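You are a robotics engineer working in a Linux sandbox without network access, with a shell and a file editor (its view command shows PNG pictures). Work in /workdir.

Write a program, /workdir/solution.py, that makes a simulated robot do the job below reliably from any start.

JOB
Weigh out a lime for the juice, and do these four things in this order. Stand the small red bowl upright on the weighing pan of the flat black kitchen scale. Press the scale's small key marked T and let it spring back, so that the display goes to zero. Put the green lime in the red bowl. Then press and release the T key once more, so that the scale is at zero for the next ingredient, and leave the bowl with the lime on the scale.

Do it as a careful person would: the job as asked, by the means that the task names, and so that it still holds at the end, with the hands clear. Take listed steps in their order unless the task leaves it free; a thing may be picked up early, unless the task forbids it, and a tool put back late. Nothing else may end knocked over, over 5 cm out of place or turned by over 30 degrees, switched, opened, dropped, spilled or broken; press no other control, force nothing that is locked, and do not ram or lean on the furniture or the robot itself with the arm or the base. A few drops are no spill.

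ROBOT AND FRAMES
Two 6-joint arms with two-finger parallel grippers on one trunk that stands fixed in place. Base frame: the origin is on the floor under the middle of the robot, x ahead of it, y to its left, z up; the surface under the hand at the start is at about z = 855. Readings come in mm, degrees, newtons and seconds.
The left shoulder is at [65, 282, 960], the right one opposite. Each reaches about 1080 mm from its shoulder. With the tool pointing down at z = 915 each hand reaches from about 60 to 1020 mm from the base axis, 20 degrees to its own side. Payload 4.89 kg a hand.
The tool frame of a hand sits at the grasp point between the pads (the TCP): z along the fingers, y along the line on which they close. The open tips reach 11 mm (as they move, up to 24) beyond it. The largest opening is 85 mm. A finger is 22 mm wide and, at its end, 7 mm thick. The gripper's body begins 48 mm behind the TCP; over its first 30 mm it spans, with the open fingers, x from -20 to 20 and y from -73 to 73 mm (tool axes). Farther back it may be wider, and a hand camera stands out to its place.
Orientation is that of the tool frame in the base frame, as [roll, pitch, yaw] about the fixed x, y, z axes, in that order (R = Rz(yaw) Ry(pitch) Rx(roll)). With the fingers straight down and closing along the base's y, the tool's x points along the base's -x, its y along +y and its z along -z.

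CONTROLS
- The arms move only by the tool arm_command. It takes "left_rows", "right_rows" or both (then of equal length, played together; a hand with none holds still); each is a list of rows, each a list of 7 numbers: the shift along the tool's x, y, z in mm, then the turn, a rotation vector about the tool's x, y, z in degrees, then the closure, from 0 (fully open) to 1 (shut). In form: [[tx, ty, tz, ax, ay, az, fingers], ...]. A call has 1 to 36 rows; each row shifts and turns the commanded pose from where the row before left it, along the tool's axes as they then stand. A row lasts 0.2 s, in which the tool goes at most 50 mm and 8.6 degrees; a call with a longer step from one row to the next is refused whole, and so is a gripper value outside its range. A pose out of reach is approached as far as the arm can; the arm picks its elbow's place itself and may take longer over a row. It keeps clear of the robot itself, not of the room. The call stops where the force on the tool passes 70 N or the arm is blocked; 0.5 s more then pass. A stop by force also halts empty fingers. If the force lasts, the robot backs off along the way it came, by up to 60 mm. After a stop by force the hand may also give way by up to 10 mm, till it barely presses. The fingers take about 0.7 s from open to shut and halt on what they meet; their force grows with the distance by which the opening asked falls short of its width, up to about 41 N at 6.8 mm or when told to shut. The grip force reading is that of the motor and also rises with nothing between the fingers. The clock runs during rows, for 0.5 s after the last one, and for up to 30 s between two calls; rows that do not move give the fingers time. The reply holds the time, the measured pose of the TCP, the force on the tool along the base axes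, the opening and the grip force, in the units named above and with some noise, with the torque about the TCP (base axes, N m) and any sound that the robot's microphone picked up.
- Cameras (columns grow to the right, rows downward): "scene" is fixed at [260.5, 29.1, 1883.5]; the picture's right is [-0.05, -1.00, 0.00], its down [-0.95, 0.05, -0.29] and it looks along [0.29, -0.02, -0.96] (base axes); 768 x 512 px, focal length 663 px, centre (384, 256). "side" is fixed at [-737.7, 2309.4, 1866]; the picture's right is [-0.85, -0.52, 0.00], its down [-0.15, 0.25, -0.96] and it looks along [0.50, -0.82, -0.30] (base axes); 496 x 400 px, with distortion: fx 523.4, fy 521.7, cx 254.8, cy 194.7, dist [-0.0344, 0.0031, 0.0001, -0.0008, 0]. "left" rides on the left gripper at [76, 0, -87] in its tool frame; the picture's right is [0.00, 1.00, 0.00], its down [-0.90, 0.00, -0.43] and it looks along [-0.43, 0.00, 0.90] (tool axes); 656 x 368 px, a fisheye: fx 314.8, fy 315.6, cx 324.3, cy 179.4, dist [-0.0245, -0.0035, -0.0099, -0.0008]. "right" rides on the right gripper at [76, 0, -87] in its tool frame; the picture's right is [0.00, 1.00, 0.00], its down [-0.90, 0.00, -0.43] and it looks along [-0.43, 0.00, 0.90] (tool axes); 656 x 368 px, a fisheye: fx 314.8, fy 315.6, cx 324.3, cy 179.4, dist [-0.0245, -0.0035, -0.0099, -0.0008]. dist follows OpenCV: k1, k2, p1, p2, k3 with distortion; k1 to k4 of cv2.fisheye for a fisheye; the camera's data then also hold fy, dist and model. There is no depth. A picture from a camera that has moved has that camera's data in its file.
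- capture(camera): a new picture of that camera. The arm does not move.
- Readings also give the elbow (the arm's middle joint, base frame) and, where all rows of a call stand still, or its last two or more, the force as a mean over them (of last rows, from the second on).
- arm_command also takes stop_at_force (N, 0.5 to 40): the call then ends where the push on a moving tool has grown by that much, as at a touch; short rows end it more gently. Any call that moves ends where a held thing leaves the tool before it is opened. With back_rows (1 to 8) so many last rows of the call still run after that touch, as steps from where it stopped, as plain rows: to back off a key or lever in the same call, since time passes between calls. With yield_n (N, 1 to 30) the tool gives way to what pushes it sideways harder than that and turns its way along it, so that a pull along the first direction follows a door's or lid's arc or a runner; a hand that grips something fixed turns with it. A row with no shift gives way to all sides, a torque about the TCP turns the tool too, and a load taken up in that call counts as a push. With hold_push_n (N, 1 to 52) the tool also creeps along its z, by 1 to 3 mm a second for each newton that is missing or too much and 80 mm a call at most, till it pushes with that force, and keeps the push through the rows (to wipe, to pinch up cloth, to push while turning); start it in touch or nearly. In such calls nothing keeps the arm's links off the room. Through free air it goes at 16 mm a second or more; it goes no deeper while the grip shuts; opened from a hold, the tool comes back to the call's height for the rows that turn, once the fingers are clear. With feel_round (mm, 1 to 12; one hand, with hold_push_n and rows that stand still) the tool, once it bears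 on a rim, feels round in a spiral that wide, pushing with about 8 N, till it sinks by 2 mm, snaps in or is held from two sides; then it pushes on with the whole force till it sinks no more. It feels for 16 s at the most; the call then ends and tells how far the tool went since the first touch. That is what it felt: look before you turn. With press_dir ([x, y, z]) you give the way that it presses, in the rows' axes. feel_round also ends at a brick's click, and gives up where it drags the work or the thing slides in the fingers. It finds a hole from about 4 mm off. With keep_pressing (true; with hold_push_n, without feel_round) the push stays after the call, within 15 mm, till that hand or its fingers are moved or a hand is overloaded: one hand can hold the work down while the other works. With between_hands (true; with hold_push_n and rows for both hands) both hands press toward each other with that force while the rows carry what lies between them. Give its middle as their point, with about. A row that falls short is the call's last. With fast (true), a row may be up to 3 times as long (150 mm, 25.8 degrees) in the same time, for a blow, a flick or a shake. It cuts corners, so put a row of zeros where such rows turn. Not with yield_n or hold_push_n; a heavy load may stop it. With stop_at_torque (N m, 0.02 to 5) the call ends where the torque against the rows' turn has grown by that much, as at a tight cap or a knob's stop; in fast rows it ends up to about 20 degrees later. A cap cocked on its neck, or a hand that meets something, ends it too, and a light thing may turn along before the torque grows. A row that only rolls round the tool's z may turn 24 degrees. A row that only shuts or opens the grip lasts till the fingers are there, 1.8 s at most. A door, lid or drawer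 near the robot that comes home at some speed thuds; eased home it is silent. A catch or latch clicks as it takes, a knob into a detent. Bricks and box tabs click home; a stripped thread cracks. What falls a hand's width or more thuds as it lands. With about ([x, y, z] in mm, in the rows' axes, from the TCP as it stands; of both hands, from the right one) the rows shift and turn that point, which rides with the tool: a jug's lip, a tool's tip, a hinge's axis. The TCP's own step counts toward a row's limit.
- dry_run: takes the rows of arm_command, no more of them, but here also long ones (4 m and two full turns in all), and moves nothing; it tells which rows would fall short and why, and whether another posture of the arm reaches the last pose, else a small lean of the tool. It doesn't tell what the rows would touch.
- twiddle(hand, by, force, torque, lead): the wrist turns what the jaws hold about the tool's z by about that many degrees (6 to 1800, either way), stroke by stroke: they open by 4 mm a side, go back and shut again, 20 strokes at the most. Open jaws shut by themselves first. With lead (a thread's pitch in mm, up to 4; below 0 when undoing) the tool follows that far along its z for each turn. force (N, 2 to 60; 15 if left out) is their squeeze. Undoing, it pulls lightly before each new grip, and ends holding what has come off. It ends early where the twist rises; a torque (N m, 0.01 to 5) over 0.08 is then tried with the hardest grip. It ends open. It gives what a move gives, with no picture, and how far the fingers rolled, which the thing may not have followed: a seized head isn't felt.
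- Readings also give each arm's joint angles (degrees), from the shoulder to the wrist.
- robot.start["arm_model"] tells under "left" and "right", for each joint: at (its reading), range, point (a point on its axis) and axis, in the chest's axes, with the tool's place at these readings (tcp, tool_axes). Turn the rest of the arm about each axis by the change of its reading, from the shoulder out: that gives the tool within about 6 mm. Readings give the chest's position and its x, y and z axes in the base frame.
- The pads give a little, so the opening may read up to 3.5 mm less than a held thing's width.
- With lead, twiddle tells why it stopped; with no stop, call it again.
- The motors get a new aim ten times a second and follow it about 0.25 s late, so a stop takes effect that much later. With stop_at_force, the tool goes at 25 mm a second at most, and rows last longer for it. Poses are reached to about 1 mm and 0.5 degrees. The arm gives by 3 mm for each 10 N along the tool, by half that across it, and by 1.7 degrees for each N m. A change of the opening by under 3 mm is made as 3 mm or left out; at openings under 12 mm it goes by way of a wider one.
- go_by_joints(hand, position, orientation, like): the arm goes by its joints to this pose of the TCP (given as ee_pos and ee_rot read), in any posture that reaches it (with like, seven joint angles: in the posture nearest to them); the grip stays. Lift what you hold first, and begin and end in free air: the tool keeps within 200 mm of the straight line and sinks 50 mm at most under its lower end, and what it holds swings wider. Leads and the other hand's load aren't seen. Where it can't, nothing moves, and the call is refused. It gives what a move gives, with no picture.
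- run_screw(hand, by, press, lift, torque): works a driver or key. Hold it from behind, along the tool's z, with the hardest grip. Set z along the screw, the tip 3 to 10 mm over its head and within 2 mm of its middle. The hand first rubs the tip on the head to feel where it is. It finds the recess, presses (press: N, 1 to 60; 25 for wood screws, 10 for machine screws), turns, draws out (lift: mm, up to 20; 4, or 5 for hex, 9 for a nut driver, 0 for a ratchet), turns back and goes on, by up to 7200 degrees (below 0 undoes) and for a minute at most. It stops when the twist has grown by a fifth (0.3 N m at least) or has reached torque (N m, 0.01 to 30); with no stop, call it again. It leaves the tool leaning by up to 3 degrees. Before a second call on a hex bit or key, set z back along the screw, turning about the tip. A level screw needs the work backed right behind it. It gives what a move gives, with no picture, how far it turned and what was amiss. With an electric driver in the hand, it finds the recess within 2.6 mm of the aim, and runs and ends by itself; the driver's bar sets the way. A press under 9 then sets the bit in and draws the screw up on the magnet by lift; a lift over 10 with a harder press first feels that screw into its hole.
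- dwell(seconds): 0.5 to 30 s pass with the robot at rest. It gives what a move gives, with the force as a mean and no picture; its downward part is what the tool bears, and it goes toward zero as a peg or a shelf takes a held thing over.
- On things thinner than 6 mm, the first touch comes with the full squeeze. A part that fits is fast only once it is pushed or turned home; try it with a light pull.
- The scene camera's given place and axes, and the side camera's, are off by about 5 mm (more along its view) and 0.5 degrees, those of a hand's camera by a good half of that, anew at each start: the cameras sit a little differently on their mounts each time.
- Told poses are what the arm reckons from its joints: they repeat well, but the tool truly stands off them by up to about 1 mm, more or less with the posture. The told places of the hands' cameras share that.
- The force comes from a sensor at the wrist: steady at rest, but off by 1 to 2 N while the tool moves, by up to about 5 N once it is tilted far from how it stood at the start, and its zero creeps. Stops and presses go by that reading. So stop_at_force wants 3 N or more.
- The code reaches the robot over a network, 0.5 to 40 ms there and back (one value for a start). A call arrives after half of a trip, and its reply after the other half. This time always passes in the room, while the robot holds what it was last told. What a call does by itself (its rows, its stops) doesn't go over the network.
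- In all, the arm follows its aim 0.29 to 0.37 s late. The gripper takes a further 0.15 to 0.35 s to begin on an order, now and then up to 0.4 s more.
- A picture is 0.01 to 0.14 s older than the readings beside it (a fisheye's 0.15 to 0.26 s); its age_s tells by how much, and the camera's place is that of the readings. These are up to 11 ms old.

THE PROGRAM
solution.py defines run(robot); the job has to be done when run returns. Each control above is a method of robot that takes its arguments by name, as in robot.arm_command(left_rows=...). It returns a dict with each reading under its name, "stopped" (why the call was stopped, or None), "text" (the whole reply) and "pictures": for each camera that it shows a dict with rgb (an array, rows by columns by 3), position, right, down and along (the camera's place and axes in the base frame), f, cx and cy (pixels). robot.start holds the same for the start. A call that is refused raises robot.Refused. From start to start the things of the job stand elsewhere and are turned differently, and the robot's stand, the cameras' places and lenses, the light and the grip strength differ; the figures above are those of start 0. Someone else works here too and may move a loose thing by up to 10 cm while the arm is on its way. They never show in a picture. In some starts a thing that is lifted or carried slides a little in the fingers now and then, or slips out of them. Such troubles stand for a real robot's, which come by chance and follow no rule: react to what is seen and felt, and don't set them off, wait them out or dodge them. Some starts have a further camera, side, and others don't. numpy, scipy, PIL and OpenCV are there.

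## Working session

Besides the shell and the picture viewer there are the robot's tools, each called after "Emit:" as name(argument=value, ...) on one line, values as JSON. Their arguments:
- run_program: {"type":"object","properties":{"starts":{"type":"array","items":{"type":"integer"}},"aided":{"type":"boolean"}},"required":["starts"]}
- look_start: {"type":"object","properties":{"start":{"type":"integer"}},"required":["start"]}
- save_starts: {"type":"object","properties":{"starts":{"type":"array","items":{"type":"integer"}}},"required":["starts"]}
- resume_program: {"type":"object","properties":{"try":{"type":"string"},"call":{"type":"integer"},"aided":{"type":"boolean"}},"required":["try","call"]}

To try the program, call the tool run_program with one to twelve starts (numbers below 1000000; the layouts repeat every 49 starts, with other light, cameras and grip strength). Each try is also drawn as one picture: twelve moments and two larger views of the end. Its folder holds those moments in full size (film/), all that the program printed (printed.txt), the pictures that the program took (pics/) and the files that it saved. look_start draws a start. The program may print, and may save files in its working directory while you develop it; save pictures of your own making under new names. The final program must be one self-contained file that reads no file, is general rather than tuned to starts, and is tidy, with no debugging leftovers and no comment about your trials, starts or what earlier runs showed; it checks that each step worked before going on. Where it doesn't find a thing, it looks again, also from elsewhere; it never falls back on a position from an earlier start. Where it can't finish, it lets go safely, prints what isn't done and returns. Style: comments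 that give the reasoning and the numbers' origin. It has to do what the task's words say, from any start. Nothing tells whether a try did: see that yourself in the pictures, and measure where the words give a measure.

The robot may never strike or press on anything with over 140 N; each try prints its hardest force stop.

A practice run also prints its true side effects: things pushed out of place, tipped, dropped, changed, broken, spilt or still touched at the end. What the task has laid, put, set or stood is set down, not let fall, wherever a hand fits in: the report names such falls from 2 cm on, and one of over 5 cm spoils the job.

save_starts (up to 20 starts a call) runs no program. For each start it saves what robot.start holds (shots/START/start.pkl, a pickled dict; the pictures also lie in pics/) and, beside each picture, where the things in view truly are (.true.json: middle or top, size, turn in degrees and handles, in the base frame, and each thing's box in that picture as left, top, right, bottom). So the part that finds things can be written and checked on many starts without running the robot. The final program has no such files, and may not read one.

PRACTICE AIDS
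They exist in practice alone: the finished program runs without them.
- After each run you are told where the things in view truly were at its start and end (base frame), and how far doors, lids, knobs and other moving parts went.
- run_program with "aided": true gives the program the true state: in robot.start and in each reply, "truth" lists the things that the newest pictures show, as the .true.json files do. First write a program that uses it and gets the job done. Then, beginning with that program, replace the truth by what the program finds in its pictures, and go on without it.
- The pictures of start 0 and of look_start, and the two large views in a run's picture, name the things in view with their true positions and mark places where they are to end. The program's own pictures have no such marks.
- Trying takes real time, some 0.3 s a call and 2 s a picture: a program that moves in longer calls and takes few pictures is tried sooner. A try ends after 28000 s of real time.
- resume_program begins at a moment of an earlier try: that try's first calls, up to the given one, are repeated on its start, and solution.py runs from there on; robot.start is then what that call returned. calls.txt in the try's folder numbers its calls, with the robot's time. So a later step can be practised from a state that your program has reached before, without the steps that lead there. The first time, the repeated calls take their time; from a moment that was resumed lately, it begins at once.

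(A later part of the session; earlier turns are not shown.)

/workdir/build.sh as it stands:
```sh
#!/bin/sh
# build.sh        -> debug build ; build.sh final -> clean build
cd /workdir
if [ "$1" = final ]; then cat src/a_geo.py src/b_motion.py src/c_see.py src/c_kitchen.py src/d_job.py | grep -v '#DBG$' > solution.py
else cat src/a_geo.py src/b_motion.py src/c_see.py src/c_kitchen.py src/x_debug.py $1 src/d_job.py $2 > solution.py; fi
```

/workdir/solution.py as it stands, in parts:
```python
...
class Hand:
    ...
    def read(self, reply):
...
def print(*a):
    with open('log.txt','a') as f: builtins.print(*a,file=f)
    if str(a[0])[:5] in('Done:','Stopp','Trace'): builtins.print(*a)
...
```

```bash
cd /workdir && sed -n 1,300p src/d_job.py
```

```text
# ---------------------------------------------------------------------------
# The job
# ---------------------------------------------------------------------------

# The robot's own stand: the camera mast, and the plate that carries the arms.
STAND = [Post((-100, 0), 60, -100, 800), Box(np.eye(4), [-200, -550, 0], [170, 550, 800])]
# For each thing to be carried: the opening before and after, the opening asked in the grip, and
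# the readings between which it is held (the bowl's wall is 5 mm thick, the lime 39 to 42 mm).
Grip = collections.namedtuple("Grip", "opening asked least most")
GRIPS = {"bowl": Grip(24.0, 0.0, 1.5, 12.0), "lime": Grip(58.0, 31.0, 33.0, 46.0)}
# The slope in degrees of the bowl's wall near its rim.
WALL_SLOPE = 62.0
# Carried things arrive this far above their place, and feel their way down from there.
HOVER = 15.0


class GiveUp(Exception):
    """The job can't be carried on; the text says why."""


def load_balls(name, pose):
    """Balls that cover a carried thing."""
    if name == "lime":
        return [np.array([[*apply(pose, LIME_RADIUS * UP), LIME_RADIUS]])]
    return [np.column_stack([apply(pose, lathe((radius, height), count=count)), np.full(count, 5.0)])
            for radius, height, count in ((46, 27, 18), (36, 15, 10), (21, 5, 8))]


def rim_pinch(bowl, choice):
    """Tool poses that pinch the bowl's wall, and where the bowl will then sit in the tool frame.

    A choice holds: the place on the rim (degrees), the slope of the pads, the tool's slant
    within their plane, the side that the camera is on (+-1), and how far (mm) the tips go
    past the point of contact, which lies 6 mm under the rim.
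    """
    around, slope, slant = np.radians(choice[:, :3].T)[..., None]
    radial = np.hstack([np.cos(around), np.sin(around), 0 * around])
    tangent = np.cross(UP, radial)
    z = np.cos(slant) * (-np.cos(slope) * radial - np.sin(slope) * UP) + np.sin(slant) * tangent
    y = choice[:, 3:4] * (np.sin(slope) * radial - np.cos(slope) * UP)
    contact = bowl[:3, 3] + 44.6 * radial + 25.5 * UP
    tools = make_pose(np.stack([np.cross(y, z), y, z], -1), contact + (choice[:, 4:5] - tip_reach(4)) * z)
    # Pads flatter than the wall tip the bowl's far side up as they close.
    tipped = turn(tangent, WALL_SLOPE - choice[:, 1])
    gripped = make_pose(tipped, contact + (tipped @ (bowl[:3, 3] - contact)[..., None])[..., 0])
    return tools, np.linalg.inv(tools) @ gripped


def leg_of(way, shape, short_by):
    """The way up to where the tool is still so many mm from its end."""
    places = shape.place(way)[0][:, :3, 3]
    return way[:1 + max(np.flatnonzero(np.linalg.norm(places - places[-1], axis=1) >= short_by), default=0)]


class Job:
    def __init__(self, robot):
        self.robot = robot
        self.hands = [Hand(robot, "left"), Hand(robot, "right")]
        self.kitchen, self.surveyed, self.resting = None, False, set()
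        # What was in the bowl at the last press of the key, and whether the scale was seen after the last step.
        self.tared, self.inspected = None, False
        self.goes = collections.Counter()

    # -- getting about -------------------------------------------------------

    @property
    def outward(self):
        return -self.kitchen.frame[:3, 0]

    @property
    def facing(self):
        return math.degrees(math.atan2(self.kitchen.frame[1, 0], self.kitchen.frame[0, 0]))

    def other(self, hand):
        return self.hands[hand is self.hands[0]]

    def solids(self, hand, without=(), alone=False):
        solids = self.kitchen.solids(without, self.surveyed) + STAND
        return solids if alone else solids + [self.other(hand).as_solid()]

    def plan(self, hand, goal):
        return hand.body().find_way(hand.joints, hand.shape.joints(goal), self.solids(hand), self.outward)

    def follow(self, hand, way):
        self.resting.discard(hand)
        done = len(way) < 2 or hand.follow(way, self.solids(hand))
        if not done: print("  STOPPED", hand.side, hand.stopped, debug_tip(self, hand), debug_why(self, hand, hand.joints))  #DBG
        return done

    def travel(self, hand, goal):
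        way, gap = self.plan(hand, goal)
        print(f"  travel {hand.side} gap {gap:.1f} len {way_steps(way).sum():.0f}", debug_why(self, hand, way) if gap < 8 else "")  #DBG
        return gap > PASSABLE and self.follow(hand, way)

    def approach(self, hand, name, goal_for, stops):
        """Goes to a pose at a thing, looking again at the given distances from it. False if anything has moved."""
        changes = self.kitchen.changes
        for stop in (*stops, 0):
            way, gap = self.plan(hand, goal_for(self.kitchen.poses[name]))
            print(f"  approach {stop} gap {gap:.1f}", debug_why(self, hand, way) if gap < 8 else "")  #DBG
            leg = leg_of(way, hand.shape, stop)
            if not (gap > PASSABLE and self.follow(hand, leg)):
                self.snap(hand)
                return False
            if stop and len(leg) > 1:
                self.snap(hand)
                if self.kitchen.changes != changes:
                    return False
        return True

    def make_room(self, worker, goal):
        """Parks the other hand clear of the counter, of the worker's goal, and of its ways to the things of the job."""
        hand, at_goal = self.other(worker), [worker.as_solid(goal)]
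        if hand in self.resting and hand.body().gap(hand.joints, at_goal) > 25:
            return
        choice = grid(range(-120, 121, 10), (330, 400, 470))
        poses = flat_pose(*hand.shape.base[:2], choice[:, 0]) @ make_pose(
            tool_rotation(0, 0, 0), np.column_stack([choice[:, 1], np.full((len(choice), 2), (0, 1130))]))
        joints = hand.shape.joints(poses)
        _, centres, _, _ = hand.shape.place(joints)
        ends = [self.kitchen.poses[name][:2, 3] for name in ("scale", "bowl", "lime") if name in self.kitchen.poses]
        lanes = np.concatenate([np.linspace(worker.shape.base[:2], end, 10) for end in [*ends, goal[:2, 3]]])
        apart = np.linalg.norm(centres[:, 6:, None, :2] - lanes, axis=-1).min((1, 2))
        score = (np.minimum(apart, 330) + 10 * np.minimum(hand.body().gap(joints, self.solids(hand) + at_goal), 60)
                 - 0.1 * np.linalg.norm((joints - hand.joints) * JOINT_LEVERS, axis=1))
        if self.travel(hand, poses[np.argmax(score)]):
            self.resting.add(hand)

    # -- looking -------------------------------------------------------------

    def picture(self, hand):
        # The arm lags and the picture is older still, so the hand first comes to rest.
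        hand.read(self.robot.dwell(seconds=0.5))
        screens = [self.other(hand).as_solid()]
        if hand.load:
            balls = np.vstack(hand.load)
            screens.append(Balls(apply(hand.pose, balls[:, :3]), balls[:, 3] + 12))
        picture = self.robot.capture(camera=hand.side)["pictures"][hand.side]
        debug_picture(self, picture, hand)  #DBG
        return View(picture, hand, screens)

    def snap(self, hand):
        self.kitchen.add(self.picture(hand))
        debug_state(self, hand)  #DBG

    def viewpoint(self, hand, target, heading, dip, distance, without=()):
        """The best pose from which the hand's camera sees a point, and its cost."""
        choice = grid(range(-90, 91, 15), range(-10, 61, 10), (0, -45, 45, -90, 90), (0.8, 1, 1.25))
        rots = tool_rotation(self.facing + choice[:, 0], choice[:, 1], choice[:, 2])
        # 6 degrees off the camera's axis, the target is in the middle of what the fingers leave free.
        sight = rots @ hand.mount[:3, :3] @ unit([0, -0.1, 1])
        eyes = target - distance * choice[:, 3:] * sight
        poses = make_pose(rots, eyes - rots @ hand.mount[:3, 3])
        joints = hand.shape.joints(poses)
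        gaps = hand.body().gap(joints, self.solids(hand, alone=True))
        wanted = turn(UP, self.facing + heading) @ turn([0, 1, 0], dip) @ [1, 0, 0]
        cost = (np.degrees(np.arccos(np.clip(sight @ wanted, -1, 1))) + 0.15 * np.abs(choice[:, 2])
                + 40 * np.abs(choice[:, 3] - 1) + 3 * np.maximum(28 - gaps, 0) + 1000 * (gaps < 12)
                + 0.008 * np.linalg.norm((joints - hand.joints) * JOINT_LEVERS, axis=1))
        if self.surveyed:
            marks = target + grid((-35, 35), (-35, 35), (10,))
            rays = marks[:, None] + np.linspace(0.1, 1, 12)[:, None] * (eyes[:, None, None] - marks[:, None])
            hidden = np.any([solid.distance(rays) < 0 for solid in self.kitchen.solids(without)], 0)
            cost += 25 * hidden.any(-1).sum(-1)
        return poses[np.argmin(cost)], cost.min()

    def look(self, target, heading=0, dip=50, distance=300, without=()):
        """Takes a picture of a point with the hand that sees it best; False if neither can."""
        options = [(hand, *self.viewpoint(hand, target, heading, dip, distance, without)) for hand in self.hands]
        for hand, pose, cost in sorted(options, key=lambda option: option[2]):
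            print(f" look {hand.side} cost {cost:.0f}")  #DBG
            if cost > 500:
                break
            if hand.body().gap_at(pose, [self.other(hand).as_solid()]) < 60:
                self.make_room(hand, pose)
            if self.travel(hand, pose):
                self.snap(hand)
                return True
        return False

    def survey(self):
        """Finds the counter, and then the things on it, from outside its edge."""
        views = [View(self.robot.start["pictures"][hand.side], hand) for hand in self.hands]
        for hand in self.hands:
            # Nothing is known yet, but toward the robot there is room; tilted up, the camera sees more.
            back = make_pose(tool_rotation(0, 18, 0), np.minimum(hand.pose[:3, 3], [400, FAR, FAR]))
            way = between(hand.pose, back, 20.0, 4.0)
            usable = int(np.cumprod(hand.shape.place(hand.shape.joints(way))[3] > 20).sum())
            hand.closure = 0.0
            hand.send([hand.pose, *way[:usable]])
            views.append(self.picture(hand))
        frame = counter_edge(views, np.arange(-81, 82, 1.5), np.arange(200, 950, 2.5))
        heading, distance = math.degrees(math.atan2(frame[1, 0], frame[0, 0])), frame[:3, 3] @ frame[:3, 0]
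        frame = counter_edge(views, heading + np.arange(-2, 2.1, 0.2), distance + np.arange(-40, 90, 1.0))
        self.kitchen = Kitchen(self.hands, frame)
        debug_frame(self)  #DBG
        for view in views:
            self.kitchen.add(view)
            debug_state(self, view.hand)  #DBG
        # Small things hide behind tall ones, so the lanes of sight come ever closer together.
        for count, along in enumerate((100, -250, 400, 250, -80, 560, -420, 720, -600)):
            if count >= 3 and len(self.kitchen.stays) == len(LOOKS):
                break
            self.look(apply(frame, [200, along, 30]), dip=38, distance=480)
        self.surveyed = True

    def find(self, name):
        """Looks for a thing from three sides where it last was, then lane by lane along the counter."""
        kitchen = self.kitchen
        last = kitchen.last_seen.get(name, apply(kitchen.frame, [250, 0, 0]))
        lanes = np.arange(kitchen.ends[0], kitchen.ends[1] + 60, 110)
        lanes = lanes[np.argsort(np.abs(lanes - kitchen.local(last)[1]))]
        for target, heading in ([(last, heading) for heading in (0, -30, 30)]
                                + [(apply(kitchen.frame, [260, lane, 0]), heading)
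                                   for heading in (0, -30, 30) for lane in lanes]):
            self.look(target + 20 * UP, heading, dip=42, distance=420, without=("bowl", "lime"))
            if name in kitchen.stays:
                return
        raise GiveUp(f"the {name} can't be found")

    def inspect(self):
        """Looks at the scale from well clear of it; after a poor picture, from another side."""
        heading = (0, 25, -25)[self.goes["poor picture"] % 3]
        wanted = {"scale", "bowl", "lime"} if self.lime_in_bowl() else {"scale", "bowl"}
        seen = self.look(self.kitchen.poses["scale"][:3, 3] + SCALE_TOP * UP, heading, dip=55, distance=300,
                         without=("scale", "bowl", "lime"))
        self.inspected = seen and wanted <= self.kitchen.shown and self.kitchen.zero is not None
        self.goes["poor picture"] += not self.inspected

    # -- carrying ------------------------------------------------------------

    def carrying_cost(self, held, level):
        """Keeps a carried thing level, low, and above the counter, where a slip does little harm."""
        def cost(tools):
            thing = tools @ held
            depth, _, height = np.moveaxis(self.kitchen.local(thing[..., :3, 3]), -1, 0)
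            return (level * (1 - thing[..., 2, 2]) + np.maximum(height - 20, 0) ** 2 / 250
                    + np.maximum(75 - depth, 0) ** 2 / 40)
        return cost

    def carry_way(self, hand, start, name, held, goals, dislike=0.0, alone=False):
        """A way that takes a held thing to the best of the goals (poses of the tool), and its worth."""
        grip, is_bowl = GRIPS[name], name == "bowl"
        body = Body(hand.shape, grip.least + 5, hand.load or load_balls(name, held))
        solids = self.solids(hand, (name, "lime") if self.lime_in_bowl() else (name,), alone)
        joints = hand.shape.joints(goals)
        # At the goal, the fingers must also have room to open.
        gaps = np.minimum(body.gap(joints, solids), Body(hand.shape, min(grip.opening, 50)).gap(joints, solids) + 4)
        score = np.minimum(gaps, 20) - dislike - 0.008 * np.linalg.norm((joints - start) * JOINT_LEVERS, axis=1)
        best = np.argmax(np.where(gaps > 4, score, -math.inf))
        if gaps[best] <= 4:
            return None, -math.inf
        cost = self.carrying_cost(held, 100.0 * is_bowl)
        way, gap = body.find_way(start, joints[best], solids, self.outward, cost)
        worst = cost(hand.shape.place(way)[0]).max()
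        print(f"  carry {name} {hand.side} end {gaps[best]:.1f} gap {gap:.1f} worst {worst:.0f}", debug_why(self, hand, way, solids, body) if gap < 8 else "")  #DBG
        if gap < 0:
            return None, -math.inf
        return way, gap - 0.1 * max(worst - 80, 0)

    def open_spots(self, name):
        """Places on the bare counter with room for a thing and for a hand to take it up again."""
        kitchen = self.kitchen
        points = apply(kitchen.frame, grid(range(85, 300, 15), range(-900, 900, 15), (18,)))
        room = np.min([solid.distance(points) for solid in kitchen.solids((name,))[1:]], 0) - LOOKS[name].radius
        away = np.linalg.norm(points - kitchen.last_seen[name], axis=1)
        worth = np.minimum(room, 60) - 0.1 * away - 1000 * (room < 25) - 500 * (away < 80) * (name == "bowl")
        return points[np.argsort(-worth)[:12]] + (HOVER - 18) * UP

    def holds(self, hand, name):
        return GRIPS[name].least < hand.width < GRIPS[name].most

    def carry(self, hand, name, held, way_for):
        """Grips a thing that is between the fingers, takes it along the way that `way_for` plans, and sets it down."""
        kitchen = self.kitchen
        hand.set_opening(GRIPS[name].asked)
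        print("  gripped", name, hand.width, hand.force)  #DBG
        if not self.holds(hand, name):
            hand.set_opening(GRIPS[name].opening)
            self.snap(hand)
            return
        hand.held = {name: held}
        if name == "bowl" and self.lime_in_bowl():
            hand.held["lime"] = held @ flat_pose(0, 0, 0, 4.0)
        hand.load = [balls for thing, pose in hand.held.items() for balls in load_balls(thing, pose)]
        for thing in hand.held:
            kitchen.forget(thing)
        hand.slide(shifted(hand.pose, 8 * UP), 3.0)
        # A look shortly before the end, and one at the end, tell if the goal has been moved meanwhile.
        for stop in (150, 0, 0, 0, 0, 0):
            changes = kitchen.changes
            way = way_for() if self.holds(hand, name) else None
            if way is None:
                break
            arrived = self.follow(hand, leg_of(way, hand.shape, stop))
            self.snap(hand)
            if arrived and not stop and kitchen.changes == changes:
                break
```

```bash
cd /workdir && sed -n 300,560p src/d_job.py; cat src/x_debug.py src/x_drop.py lg.sh feas.py f2.py
```

```text
                break
        self.set_down(hand)
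        self.snap(hand)

    def set_down(self, hand):
        """Lowers what is held till it bears on something, lets go, and draws back."""
        kitchen, name = self.kitchen, next(iter(hand.held))

        def foot(thing):
            # A lime's foot is under its middle, however it is turned.
            pose = hand.pose @ hand.held[thing]
            return apply(pose, LIME_RADIUS * UP) - LIME_RADIUS * UP if thing == "lime" else pose[:3, 3]

        print("  set down: holds", self.holds(hand, name), hand.width)  #DBG
        if self.holds(hand, name):
            height = foot(name)[2] - kitchen.grounded(name, foot(name)[None])[0, 2]
            hand.slide(shifted(hand.pose, -max(height - 9, 0) * UP), 4.0, stop_at_force=4.0)
            if not hand.stopped:
                # The stop comes 0.3 s late: at 5 mm a second, that adds about 5 N.
                hand.slide(shifted(hand.pose, -30 * UP), 1.0, stop_at_force=3.5)
            print("  felt", bool(hand.stopped), "foot", foot(name)[2] - COUNTER_Z)  #DBG
        # In the bowl, the fingers open only as far as the lime needs.
        hand.set_opening(min(GRIPS[name].opening, 50))
        feet = {thing: foot(thing) for thing in hand.held}
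        hand.held, hand.load = {}, []
        back = between(hand.pose, shifted(hand.pose, -40 * hand.pose[:3, 2]), 5.0, 5.0)
        gaps = hand.body().gap_at(np.array([hand.pose, *back]), self.solids(hand, ("bowl",)))
        hand.send([hand.pose, *back[:int(np.cumprod(gaps[1:] > min(gaps[0] - 1, 6)).sum())]])
        for thing, place in feet.items():
            kitchen.expect(thing, make_pose(np.eye(3), kitchen.grounded(thing, place[None])[0]))

    # -- the bowl ------------------------------------------------------------

    def pinches(self, hand):
        """The best rim pinches of different kinds for a hand, as (score, choice), best first."""
        bowl, body, solids = self.kitchen.poses["bowl"], hand.body(GRIPS["bowl"].opening), self.solids(hand, alone=True)

        def rate(choice):
            joints = hand.shape.joints(rim_pinch(bowl, choice)[0])
            gap, reached = np.full(len(choice), -FAR), hand.shape.place(joints)[3] > 0
            gap[reached] = body.gap(joints[reached], solids)
            return (np.minimum(gap, 15) + 0.2 * np.minimum(gap, 22) + 0.12 * (choice[:, 1] - WALL_SLOPE)
                    - 0.0007 * choice[:, 2] ** 2 + 0.3 * choice[:, 4] - 0.4 * np.abs(joints[:, 4] - np.pi / 2))

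        choice = grid(range(0, 360, 8), (33, 41, 49, WALL_SLOPE), range(-56, 57, 8), (-1, 1), (7,))
        scores, found, random = rate(choice), [], np.random.default_rng(0)
        while len(found) < 4 and scores.max() > -40:
            best = choice[np.argmax(scores)]
            scores[(choice[:, 3] == best[3]) & (np.abs((choice[:, 0] - best[0] + 180) % 360 - 180) < 30)] = -math.inf
            for spread in (1.0, 0.5, 0.25):
                near = np.vstack([best, best + spread * random.normal(size=(120, 5)) * (4, 4, 4, 0, 2)])
                near = np.clip(near, (-999, 31, -56, -1, 5), (999, WALL_SLOPE, 56, 1, 11))
                rating = rate(near)
                best = near[np.argmax(rating)]
            found.append((rating.max(), best))
        return sorted(found, key=lambda pair: -pair[0])

    def bowl_way(self, hand, start, held, alone=False):
        """The way for a held bowl to the pan or else to an open spot, its worth, and whether it ends on the pan."""
        def way_to(spots):
            upright = make_pose(turn(UP, np.arange(0, 360, 10))[:, None], np.asarray(spots)).reshape(-1, 4, 4)
            return self.carry_way(hand, start, "bowl", held, upright @ np.linalg.inv(held), alone=alone)

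        way, gap = None, -math.inf
        if "scale" in self.kitchen.stays:
            way, gap = way_to([apply(self.kitchen.poses["scale"], PAN) + HOVER * UP])
        if gap < 3:
            aside, aside_gap = way_to(self.open_spots("bowl"))
            if aside_gap > gap + 1:
                return aside, aside_gap, False
        return way, gap, True

    def choose_pinch(self):
        """The hand and rim pinch that leave most room, going in and coming out."""
        # Each hand's best comes before the second best of either: only one may reach the pan.
        options = sorted(((rank, -score, choice, hand) for hand in self.hands
                          for rank, (score, choice) in enumerate(self.pinches(hand))), key=lambda option: option[:2])
        best = None, None, PASSABLE
        for _, _, choice, hand in options:
            tool, held = (part[0] for part in rim_pinch(self.kitchen.poses["bowl"], choice[None]))
            body, solids = hand.body(GRIPS["bowl"].opening), self.solids(hand, alone=True)
            gap = body.gap_at(tool, solids)
            print(f" pinch {hand.side} {choice.round()} gap {gap:.1f}")  #DBG
            if gap <= best[2]:
                continue
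            gap = min(gap, body.find_way(hand.joints, hand.shape.joints(tool), solids, self.outward)[1])
            if gap <= best[2]:
                continue
            _, out, direct = self.bowl_way(hand, hand.shape.joints(shifted(tool, 8 * UP)), held, alone=True)
            worth = min(gap, out + 2) if direct else min(gap, out + 2, 12) / 2
            if worth > best[2]:
                best = hand, choice, worth
                print(f" chosen {hand.side[0] if not direct else hand.side[0].upper()}{min(gap, out + 2):.0f}")  #DBG
            if worth > 8:
                break
        return best[:2]

    def move_bowl(self):
        """One go at the bowl: to the pan if that can be, else out to the open counter for another grip."""
        self.look(self.kitchen.poses["bowl"][:3, 3] + 15 * UP, dip=35, distance=330, without=("bowl", "lime"))
        if self.missing() or self.bowl_on_pan():
            return
        hand, choice = self.choose_pinch()
        if hand is None:
            raise GiveUp("there is no room to grip the bowl")
        self.make_room(hand, rim_pinch(self.kitchen.poses["bowl"], choice[None])[0][0])
        hand.set_opening(GRIPS["bowl"].opening)
        if self.approach(hand, "bowl", lambda bowl: rim_pinch(bowl, choice[None])[0][0], (220, 120, 45)):
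            # The scale is zeroed anew whenever the bowl has been put on it anew.
            self.tared = None
            held = rim_pinch(self.kitchen.poses["bowl"], choice[None])[1][0]
            self.carry(hand, "bowl", held, lambda: self.bowl_way(hand, hand.joints, held)[0])

    # -- the key and the lime ------------------------------------------------

    def best_of(self, rots, tips, width, without, cost):
        """The hand and tool pose with most room among those that put the finger tips at a point."""
        poses = make_pose(rots, tips - tip_reach(width) * rots[:, :, 2])
        options = []
        for hand in self.hands:
            joints = hand.shape.joints(poses)
            gaps = hand.body(width).gap(joints, self.solids(hand, without, alone=True))
            score = (np.minimum(gaps, 14) + 0.3 * np.minimum(gaps, 30) - cost - 1000 * (gaps < 3)
                     - 0.003 * np.linalg.norm((joints - hand.joints) * JOINT_LEVERS, axis=1))
            options.append((score.max(), hand, int(np.argmax(score))))
        score, hand, index = max(options, key=lambda option: option[0])
        print(f" best {hand.side} {score:.1f}")  #DBG
        return (hand, poses[index]) if score > -500 else (None, None)

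    def press_key(self):
        choice = grid(range(-90, 91, 30), (0, 10, 20), range(-90, 91, 30))
        rots = tool_rotation(self.facing + choice[:, 0], choice[:, 1], choice[:, 2])
        hand, pose = self.best_of(rots, apply(self.kitchen.poses["scale"], KEY), 0, ("scale",),
                                  0.6 * choice[:, 1] + 0.05 * np.abs(choice[:, 0] - choice[:, 2]))
        if hand is None:
            raise GiveUp("there is no room to press the T key")
        self.make_room(hand, pose)
        hand.set_opening(0)

        def above_key(scale):
            return make_pose(pose[:3, :3], apply(scale, KEY) + 8 * UP - tip_reach(0) * pose[:3, 2])

        if self.approach(hand, "scale", above_key, (50,)):
            # The key bottoms out at a few newtons; where that didn't zero the scale, a little more is tried.
            stage = "lime" if self.lime_in_bowl() else "bowl"
            force = min(7.0 + 3.0 * self.goes["press with " + stage], 16.0)
            self.goes["press with " + stage] += 1
            top = hand.pose
            hand.slide(shifted(top, -17 * UP), 1.0, stop_at_force=force)
            print("  pressed", bool(hand.stopped), hand.pose[2, 3] - top[2, 3] + 8)  #DBG
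            if hand.stopped:
                self.tared = stage
            hand.slide(shifted(top, 20 * UP), 8.0)
            print("  after press", debug_tip(self, hand), hand.width, debug_why(self, hand, hand.joints))  #DBG

    def move_lime(self):
        """One go at the lime: into the bowl, or back to the counter if the bowl has left the pan meanwhile."""
        kitchen, grip = self.kitchen, GRIPS["lime"]
        self.look(kitchen.poses["lime"][:3, 3] + LIME_RADIUS * UP, dip=55, distance=300, without=("lime",))
        if self.missing() or not self.bowl_on_pan() or self.lime_in_bowl():
            return
        choice = grid(range(-90, 91, 30), (0, 12, 24, 36), range(-180, 180, 15))
        rots = tool_rotation(self.facing + choice[:, 0], choice[:, 1], choice[:, 2])
        dislike = 0.15 * choice[:, 1] + 40 * np.abs(rots[:, 2, 1])
        # Closed on the lime, the tips are 11 mm past its middle: deeper, they would meet the bowl's wall.
        past = 11.0 - tip_reach(39) + tip_reach(grip.opening)
        foot = kitchen.poses["lime"][:3, 3].copy()
        hand, pose = self.best_of(rots, foot + LIME_RADIUS * UP + past * rots[:, :, 2], grip.opening, ("lime",), dislike)
        if hand is None:
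            raise GiveUp("there is no room to grip the lime")
        self.make_room(hand, pose)
        hand.set_opening(grip.opening)
        if not self.approach(hand, "lime", lambda lime: shifted(pose, lime[:3, 3] - foot), (60,)):
            return
        held = np.linalg.inv(hand.pose) @ kitchen.poses["lime"]
        middle = apply(held, LIME_RADIUS * UP)

        def way_for():
            spots = [kitchen.poses["bowl"][:3, 3] + (4 + HOVER) * UP] if self.bowl_on_pan() else self.open_spots("lime")[:1]
            goals = make_pose(rots, spots[0] + LIME_RADIUS * UP - rots @ middle)
            return self.carry_way(hand, hand.joints, "lime", held, goals, dislike)[0]

        self.carry(hand, "lime", held, way_for)

    # -- the order of things -------------------------------------------------

    def missing(self):
        return [name for name in ("scale", "bowl", "lime") if name not in self.kitchen.stays]

    def bowl_on_pan(self):
        """The pan reaches 70 mm from its middle and the bowl's rim 50: up to 20 mm off, all of it is on the pan."""
        poses = self.kitchen.poses
        return ("bowl" in poses and "scale" in poses
                and np.abs(apply(np.linalg.inv(poses["scale"]), poses["bowl"][:3, 3]) - PAN)[:2].max() < 20)

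    def lime_in_bowl(self):
        poses = self.kitchen.poses
        return "bowl" in poses and "lime" in poses and np.hypot(*(poses["lime"] - poses["bowl"])[:2, 3]) < 35

    def next_step(self):
        """What has to be done next, judged afresh from what was last seen; None when the job is done."""
        missing = self.missing()
        if "scale" in missing or "bowl" in missing:
            return f"find the {missing[0]}", lambda: self.find(missing[0])
        if not self.bowl_on_pan():
            return "stand the bowl on the pan", self.move_bowl
        if missing:
            return "find the lime", lambda: self.find("lime")
        if not self.inspected:
            return "see the scale", self.inspect
        stage = "lime" if self.lime_in_bowl() else "bowl"
        if self.tared != stage or not self.kitchen.zero:
            return f"zero the scale with the {stage} on it", self.press_key
        return None if stage == "lime" else ("put the lime in the bowl", self.move_lime)

    def work(self):
        self.survey()
        while True:
            step = self.next_step()
            if step is None:
                return
            what, action = step
            print("STEP", what)  #DBG
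            self.goes[what] += 1
            if self.goes[what] > 10 and action != self.inspect or self.goes["poor picture"] > 9:
                raise GiveUp(f"many goes to {what} have failed")
            self.inspected = False
            action()

    def undone(self):
        steps = ["stand the bowl on the pan", "zero the scale", "put the lime in the bowl", "zero the scale again"]
        if self.kitchen is None or not self.bowl_on_pan():
            return steps
        return steps[3:] if self.lime_in_bowl() else steps[2:] if self.tared and self.kitchen.zero else steps[1:]


def run(robot):
    debug_start(robot)  #DBG
    job = Job(robot)
    try:
        job.work()
        print("Done: the bowl with the lime is on the scale, and the display reads 0 g.")
    except (GiveUp, robot.Refused) as reason:
        for hand in job.hands:
            if hand.held:
                job.set_down(hand)
        print(f"Stopped: {reason}. Not done: {'; '.join(job.undone())}.")
    except Exception:  #DBG
        import traceback; print(traceback.format_exc())  #DBG
    debug_end(job)  #DBG


import pickle,builtins,time
DBG={'views':[],'t0':time.process_time()}
def print(*a):
    with open('log.txt','a') as f: builtins.print(*a,file=f)
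    if str(a[0])[:5] in('Done:','Stopp','Trace'): builtins.print(*a)
def debug_start(robot): DBG['start']={k:v for k,v in robot.start.items()}; DBG['start']['pictures']={k:robot.start['pictures'][k] for k in('left','right')}
def debug_picture(job,picture,hand):
    p=dict(picture); DBG['views'].append(dict(pic=p,side=hand.side,tool=hand.pose.copy(),width=hand.width,held=dict(hand.held),load=list(hand.load),joints={h.side:h.joints for h in job.hands}))
def debug_frame(job): print('frame',job.kitchen.frame[:2,3].round(),round(job.facing,1))
def debug_state(job,hand):
    k=job.kitchen
    if 'K' not in DBG and 'scale' in k.poses: DBG['K']=k.frame@flat_pose(150,k.local(k.poses['scale'][:3,3])[1],0)
    K=np.linalg.inv(DBG.get('K',k.frame))
    if DBG['views']: DBG['views'][-1]['poses']={n:p.copy() for n,p in k.poses.items()}; DBG['views'][-1]['fix']=hand.camera_fix.copy()
    print('   see',len(DBG['views'])-1,hand.side[0],' '.join((n[:2].upper() if n in k.shown else n[:2])+'%d,%d'%tuple(apply(K,p[:3,3])[:2].round()) for n,p in sorted(k.poses.items())),'Z',k.zero,'ch',k.changes,'c',len(k.carrots))
def debug_end(job):
    print('cpu',round(time.process_time()-DBG['t0']),dict(job.goes))
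    pickle.dump(DBG,open('views2.pkl','wb'))
def debug_why(job,hand,way,solids=None,body=None):
    solids=solids or job.solids(hand); body=body or hand.body()
    way=np.atleast_2d(way)
    pose,c,r,room=body.balls(way); K=np.linalg.inv(DBG.get('K',job.kitchen.frame))
    g=[s.gaps(c,r) for s in solids]; k=int(np.argmin([x.min() for x in g])); i,b=np.unravel_index(np.argmin(g[k]),g[k].shape)
    if room.min()<g[k].min():
        i=int(np.argmin(room)); return 'room %.0f at %d/%d joints %s'%(room.min(),i,len(way),np.degrees(way[i]).round())
    s=solids[k]; n=len(body.local)
    return '%s#%d %.0f at %d/%d ball %s K%s'%(type(s).__name__,k,g[k].min(),i,len(way),('hand%s'%body.local[b,:3].round() if b<n else 'arm%d'%(b-n)),apply(K,c[i,b]).round())
def debug_tip(job,hand): return apply(np.linalg.inv(DBG.get('K',job.kitchen.frame)),hand.pose[:3,3]).round(1)


_follow=Hand.follow
_st={'done':set()}
def _drop_follow(self,way,solids):
    if self.held:
        name=next(iter(self.held))
        rng=np.random.default_rng(int(abs(self.robot.start['pictures']['left']['rgb'].astype(int).sum()))+len(name))
        if name not in _st['done']:
            _st['done'].add(name)
            way=resample(way,2.0); f=rng.uniform(0.05,0.98); k=max(3,int(f*len(way)))
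            _follow(self,way[:k],solids)
            c=self.closure; self.set_opening(GRIPS[name].opening+10); self.closure=c; self.send([self.pose]*4)
            foot=(self.pose@self.held[name])[:3,3]
            print('INJECT drop',name,round(f,2),apply(np.linalg.inv(DBG['K']),foot).round(),self.width)
            return False
    return _follow(self,way,solids)
Hand.follow=_drop_follow
#!/bin/sh
# brief log: only what is unusual
for d in "$@"; do echo "== $d"; python3 - "$d" <<'PY'
import sys,re
L=open(sys.argv[1]+'/log.txt').read().split('\n'); out=[]; ch=0
for l in L:
    if l.startswith('STEP'): out.append('| '+{'stand':'BOWL','see':'see','zero':'KEY','put':'LIME','find':'FIND '+l.split()[-1]}[l.split()[1]]); continue
    if l.startswith('   see'):
        c=int(re.search(r' ch (\d+)',l).group(1))
        if c!=ch: out.append('\n'+l+'\n'); ch=c
        continue
    m=re.match(r'  (travel|approach|carry).* gap (-?[\d.]+)',l)
    if m:
        if float(m.group(2))<6: out.append('\n'+l[:170]+'\n')
        continue
    if l.startswith(' look'):
        if float(l.split()[-1])>100: out.append(l)
        continue
    if l.startswith((' best','  after press','frame','Done')): continue
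    l=l.replace('  set down: holds True','hold').replace('  felt True foot ','foot ').replace('  gripped','grip').replace('  pressed True','key')
    l=re.sub(r'(\.\d)\d+',r'\1',l)
    out.append(l[:8] if l.startswith('cpu') else l)
print(re.sub(r'\n\s*\n','\n',' '.join(out)))
PY
done
"""offline: which bowl spots can be gripped and carried. usage: feas.py start 'x0,x1,dx' 'y0,y1,dy'"""
import sys,time,importlib.util,numpy as np,builtins
from common import load,kframe
spec=importlib.util.spec_from_file_location('S','/workdir/solution.py'); S=importlib.util.module_from_spec(spec); spec.loader.exec_module(S)
LOG=[]
S.print=lambda *a: LOG.append(' '.join(map(str,a)))
class R:
    class Refused(Exception): pass
def make(i,bowl,lime=(0,200)):
    r=R(); r.start=load(i); job=S.Job(r); o,Rk=kframe(i); K=S.make_pose(Rk,[o[0],o[1],855.])
    fr=K@S.flat_pose(-150,0,0); fr=fr@S.flat_pose(0,-(fr[:3,3]@fr[:3,1]),0)
    k=job.kitchen=S.Kitchen(job.hands,fr); job.surveyed=True
    if hasattr(S,'DBG'): S.DBG['K']=K
    for n,(x,y,a) in dict(scale=(-19.5,0,0),blender=(67,445,10),holder=(73.5,720,0),brush=(192,565,0),juicer=(100,903,0),bowl=(*bowl,0),lime=(*lime,0)).items():
        k.expect(n,K@S.flat_pose(x,y,a))
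    for n,s in k.stays.items():
        s.pose[:3,3]=k.grounded(n,s.pose[None,:3,3])[0]
        al,rad=k.local(s.pose[:3,3])[1],S.LOOKS[n].radius; k.ends=[min(k.ends[0],al-rad),max(k.ends[1],al+rad)]
    k.carrots=[S.Box(K,[-141,159,0],[-63,281,34]).weighted(1.5)]
    for h in job.hands:
        pose,c=job.viewpoint(h,k.poses['bowl'][:3,3]+[0,0,15],0,35,330,('bowl','lime'))
        if c>500: pose=S.make_pose(S.tool_rotation(0,0,0),[350,h.shape.base[1]*1.5,1130])
        h.pose=pose; h.joints=h.shape.joints(pose)
    return job
def free(x,y):
    return x<=240 and x>-100 and all(np.hypot(x-a,y-b)>r+50 for a,b,r in((67,445,82),(73.5,720,37),(192,565,20),(100,903,100)))
if __name__=='__main__':
    i=int(sys.argv[1]); xs=range(*map(int,sys.argv[2].split(','))); ys=range(*map(int,sys.argv[3].split(',')))
    print('start',i,kframe(i)[0][:2]); print('     '+''.join('%6d'%y for y in ys)); t0=time.time()
    for x in xs:
        row=''
        for y in ys:
            if not free(x,y): row+='     .'; continue
            job=make(i,(x,y)); LOG.clear(); hand,choice=job.choose_pinch()
            b=[l for l in LOG if l.startswith(' chosen')]
            row+='%6s'%('X' if hand is None else b[-1].split()[1])
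        print('%4d '%x+row,flush=True)
    print(round(time.time()-t0),'s')
from feas import *
i=int(sys.argv[1])
for xy in eval(sys.argv[2]):
    job=make(i,xy); print(xy)
    for hand in job.hands:
        for sc,ch in job.pinches(hand)[:2]:
            tool=S.rim_pinch(job.kitchen.poses['bowl'],ch[None])[0][0]; j=hand.shape.joints(tool); body=hand.body(24); sol=job.solids(hand,alone=True)
            g=body.gaps(j,sol); o=np.argsort(g)[:4]
            print(' ',hand.side[0],ch.round(),' | '.join('room %.0f'%g[0] if k==0 else '#%d '%(k-1)+S.debug_why(job,hand,j,[sol[k-1]],body).replace(' at 0/1 ball','').split('#0')[-1] for k in o))
print([(k,type(s).__name__) for k,s in enumerate(sol)])
```

```bash
cd /workdir && ./build.sh && python3 -c "import ast;ast.parse(open('solution.py').read())" && sed -n 250,268p src/c_see.py && python3 -c "print([(s,s%49) for s in (2964,2979,2982,2953,2978,2976,2961,2967,2963,2987,2951,2004)])"
```

```text
            change = np.linalg.norm(ndimage.gaussian_filter1d(rgb, 1.5, order=1), axis=0)
            peak = 1 + np.argmax((change * near * (fall > 0))[:, 1:-1], 1)
            before, top, after = np.take_along_axis(change, peak[:, None] + [-1, 0, 1], 1).T
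            good = (fall.max(1) > 0.3) & (top >= np.maximum(before, after))
            offset = ticks[peak] + step * (after - before) / (2 * (2 * top - before - after) + 1e-6)
            found.append(np.column_stack([points, normals, offset])[good])
    return np.vstack(found)


def display_is_zero(scale, view, screens):
    """Whether the display reads "0 g"; None if the view doesn't show it well enough.

    The text is centred. A lone digit stands 3 to 14 mm left of the middle, a longer number reaches
    out to 20 mm, and only a 0 has strokes on both sides with none across between them.
    """
    points = apply(scale, DISPLAY + grid(np.arange(5, -2.1, -0.5), np.arange(26, -2.1, -0.5), (0,))).reshape(15, 57, 3)
    light, usable = view.sample(points, "g", "open")
    sight = view.eye - points[7, 28]
    if usable.min() < 0.9 or sight @ sight > 420 * sight[2] or view.hidden(points[::7, ::7], screens).any():
[(2964, 24), (2979, 39), (2982, 42), (2953, 13), (2978, 38), (2976, 36), (2961, 21), (2967, 27), (2963, 23), (2987, 47), (2951, 11), (2004, 44)]
```

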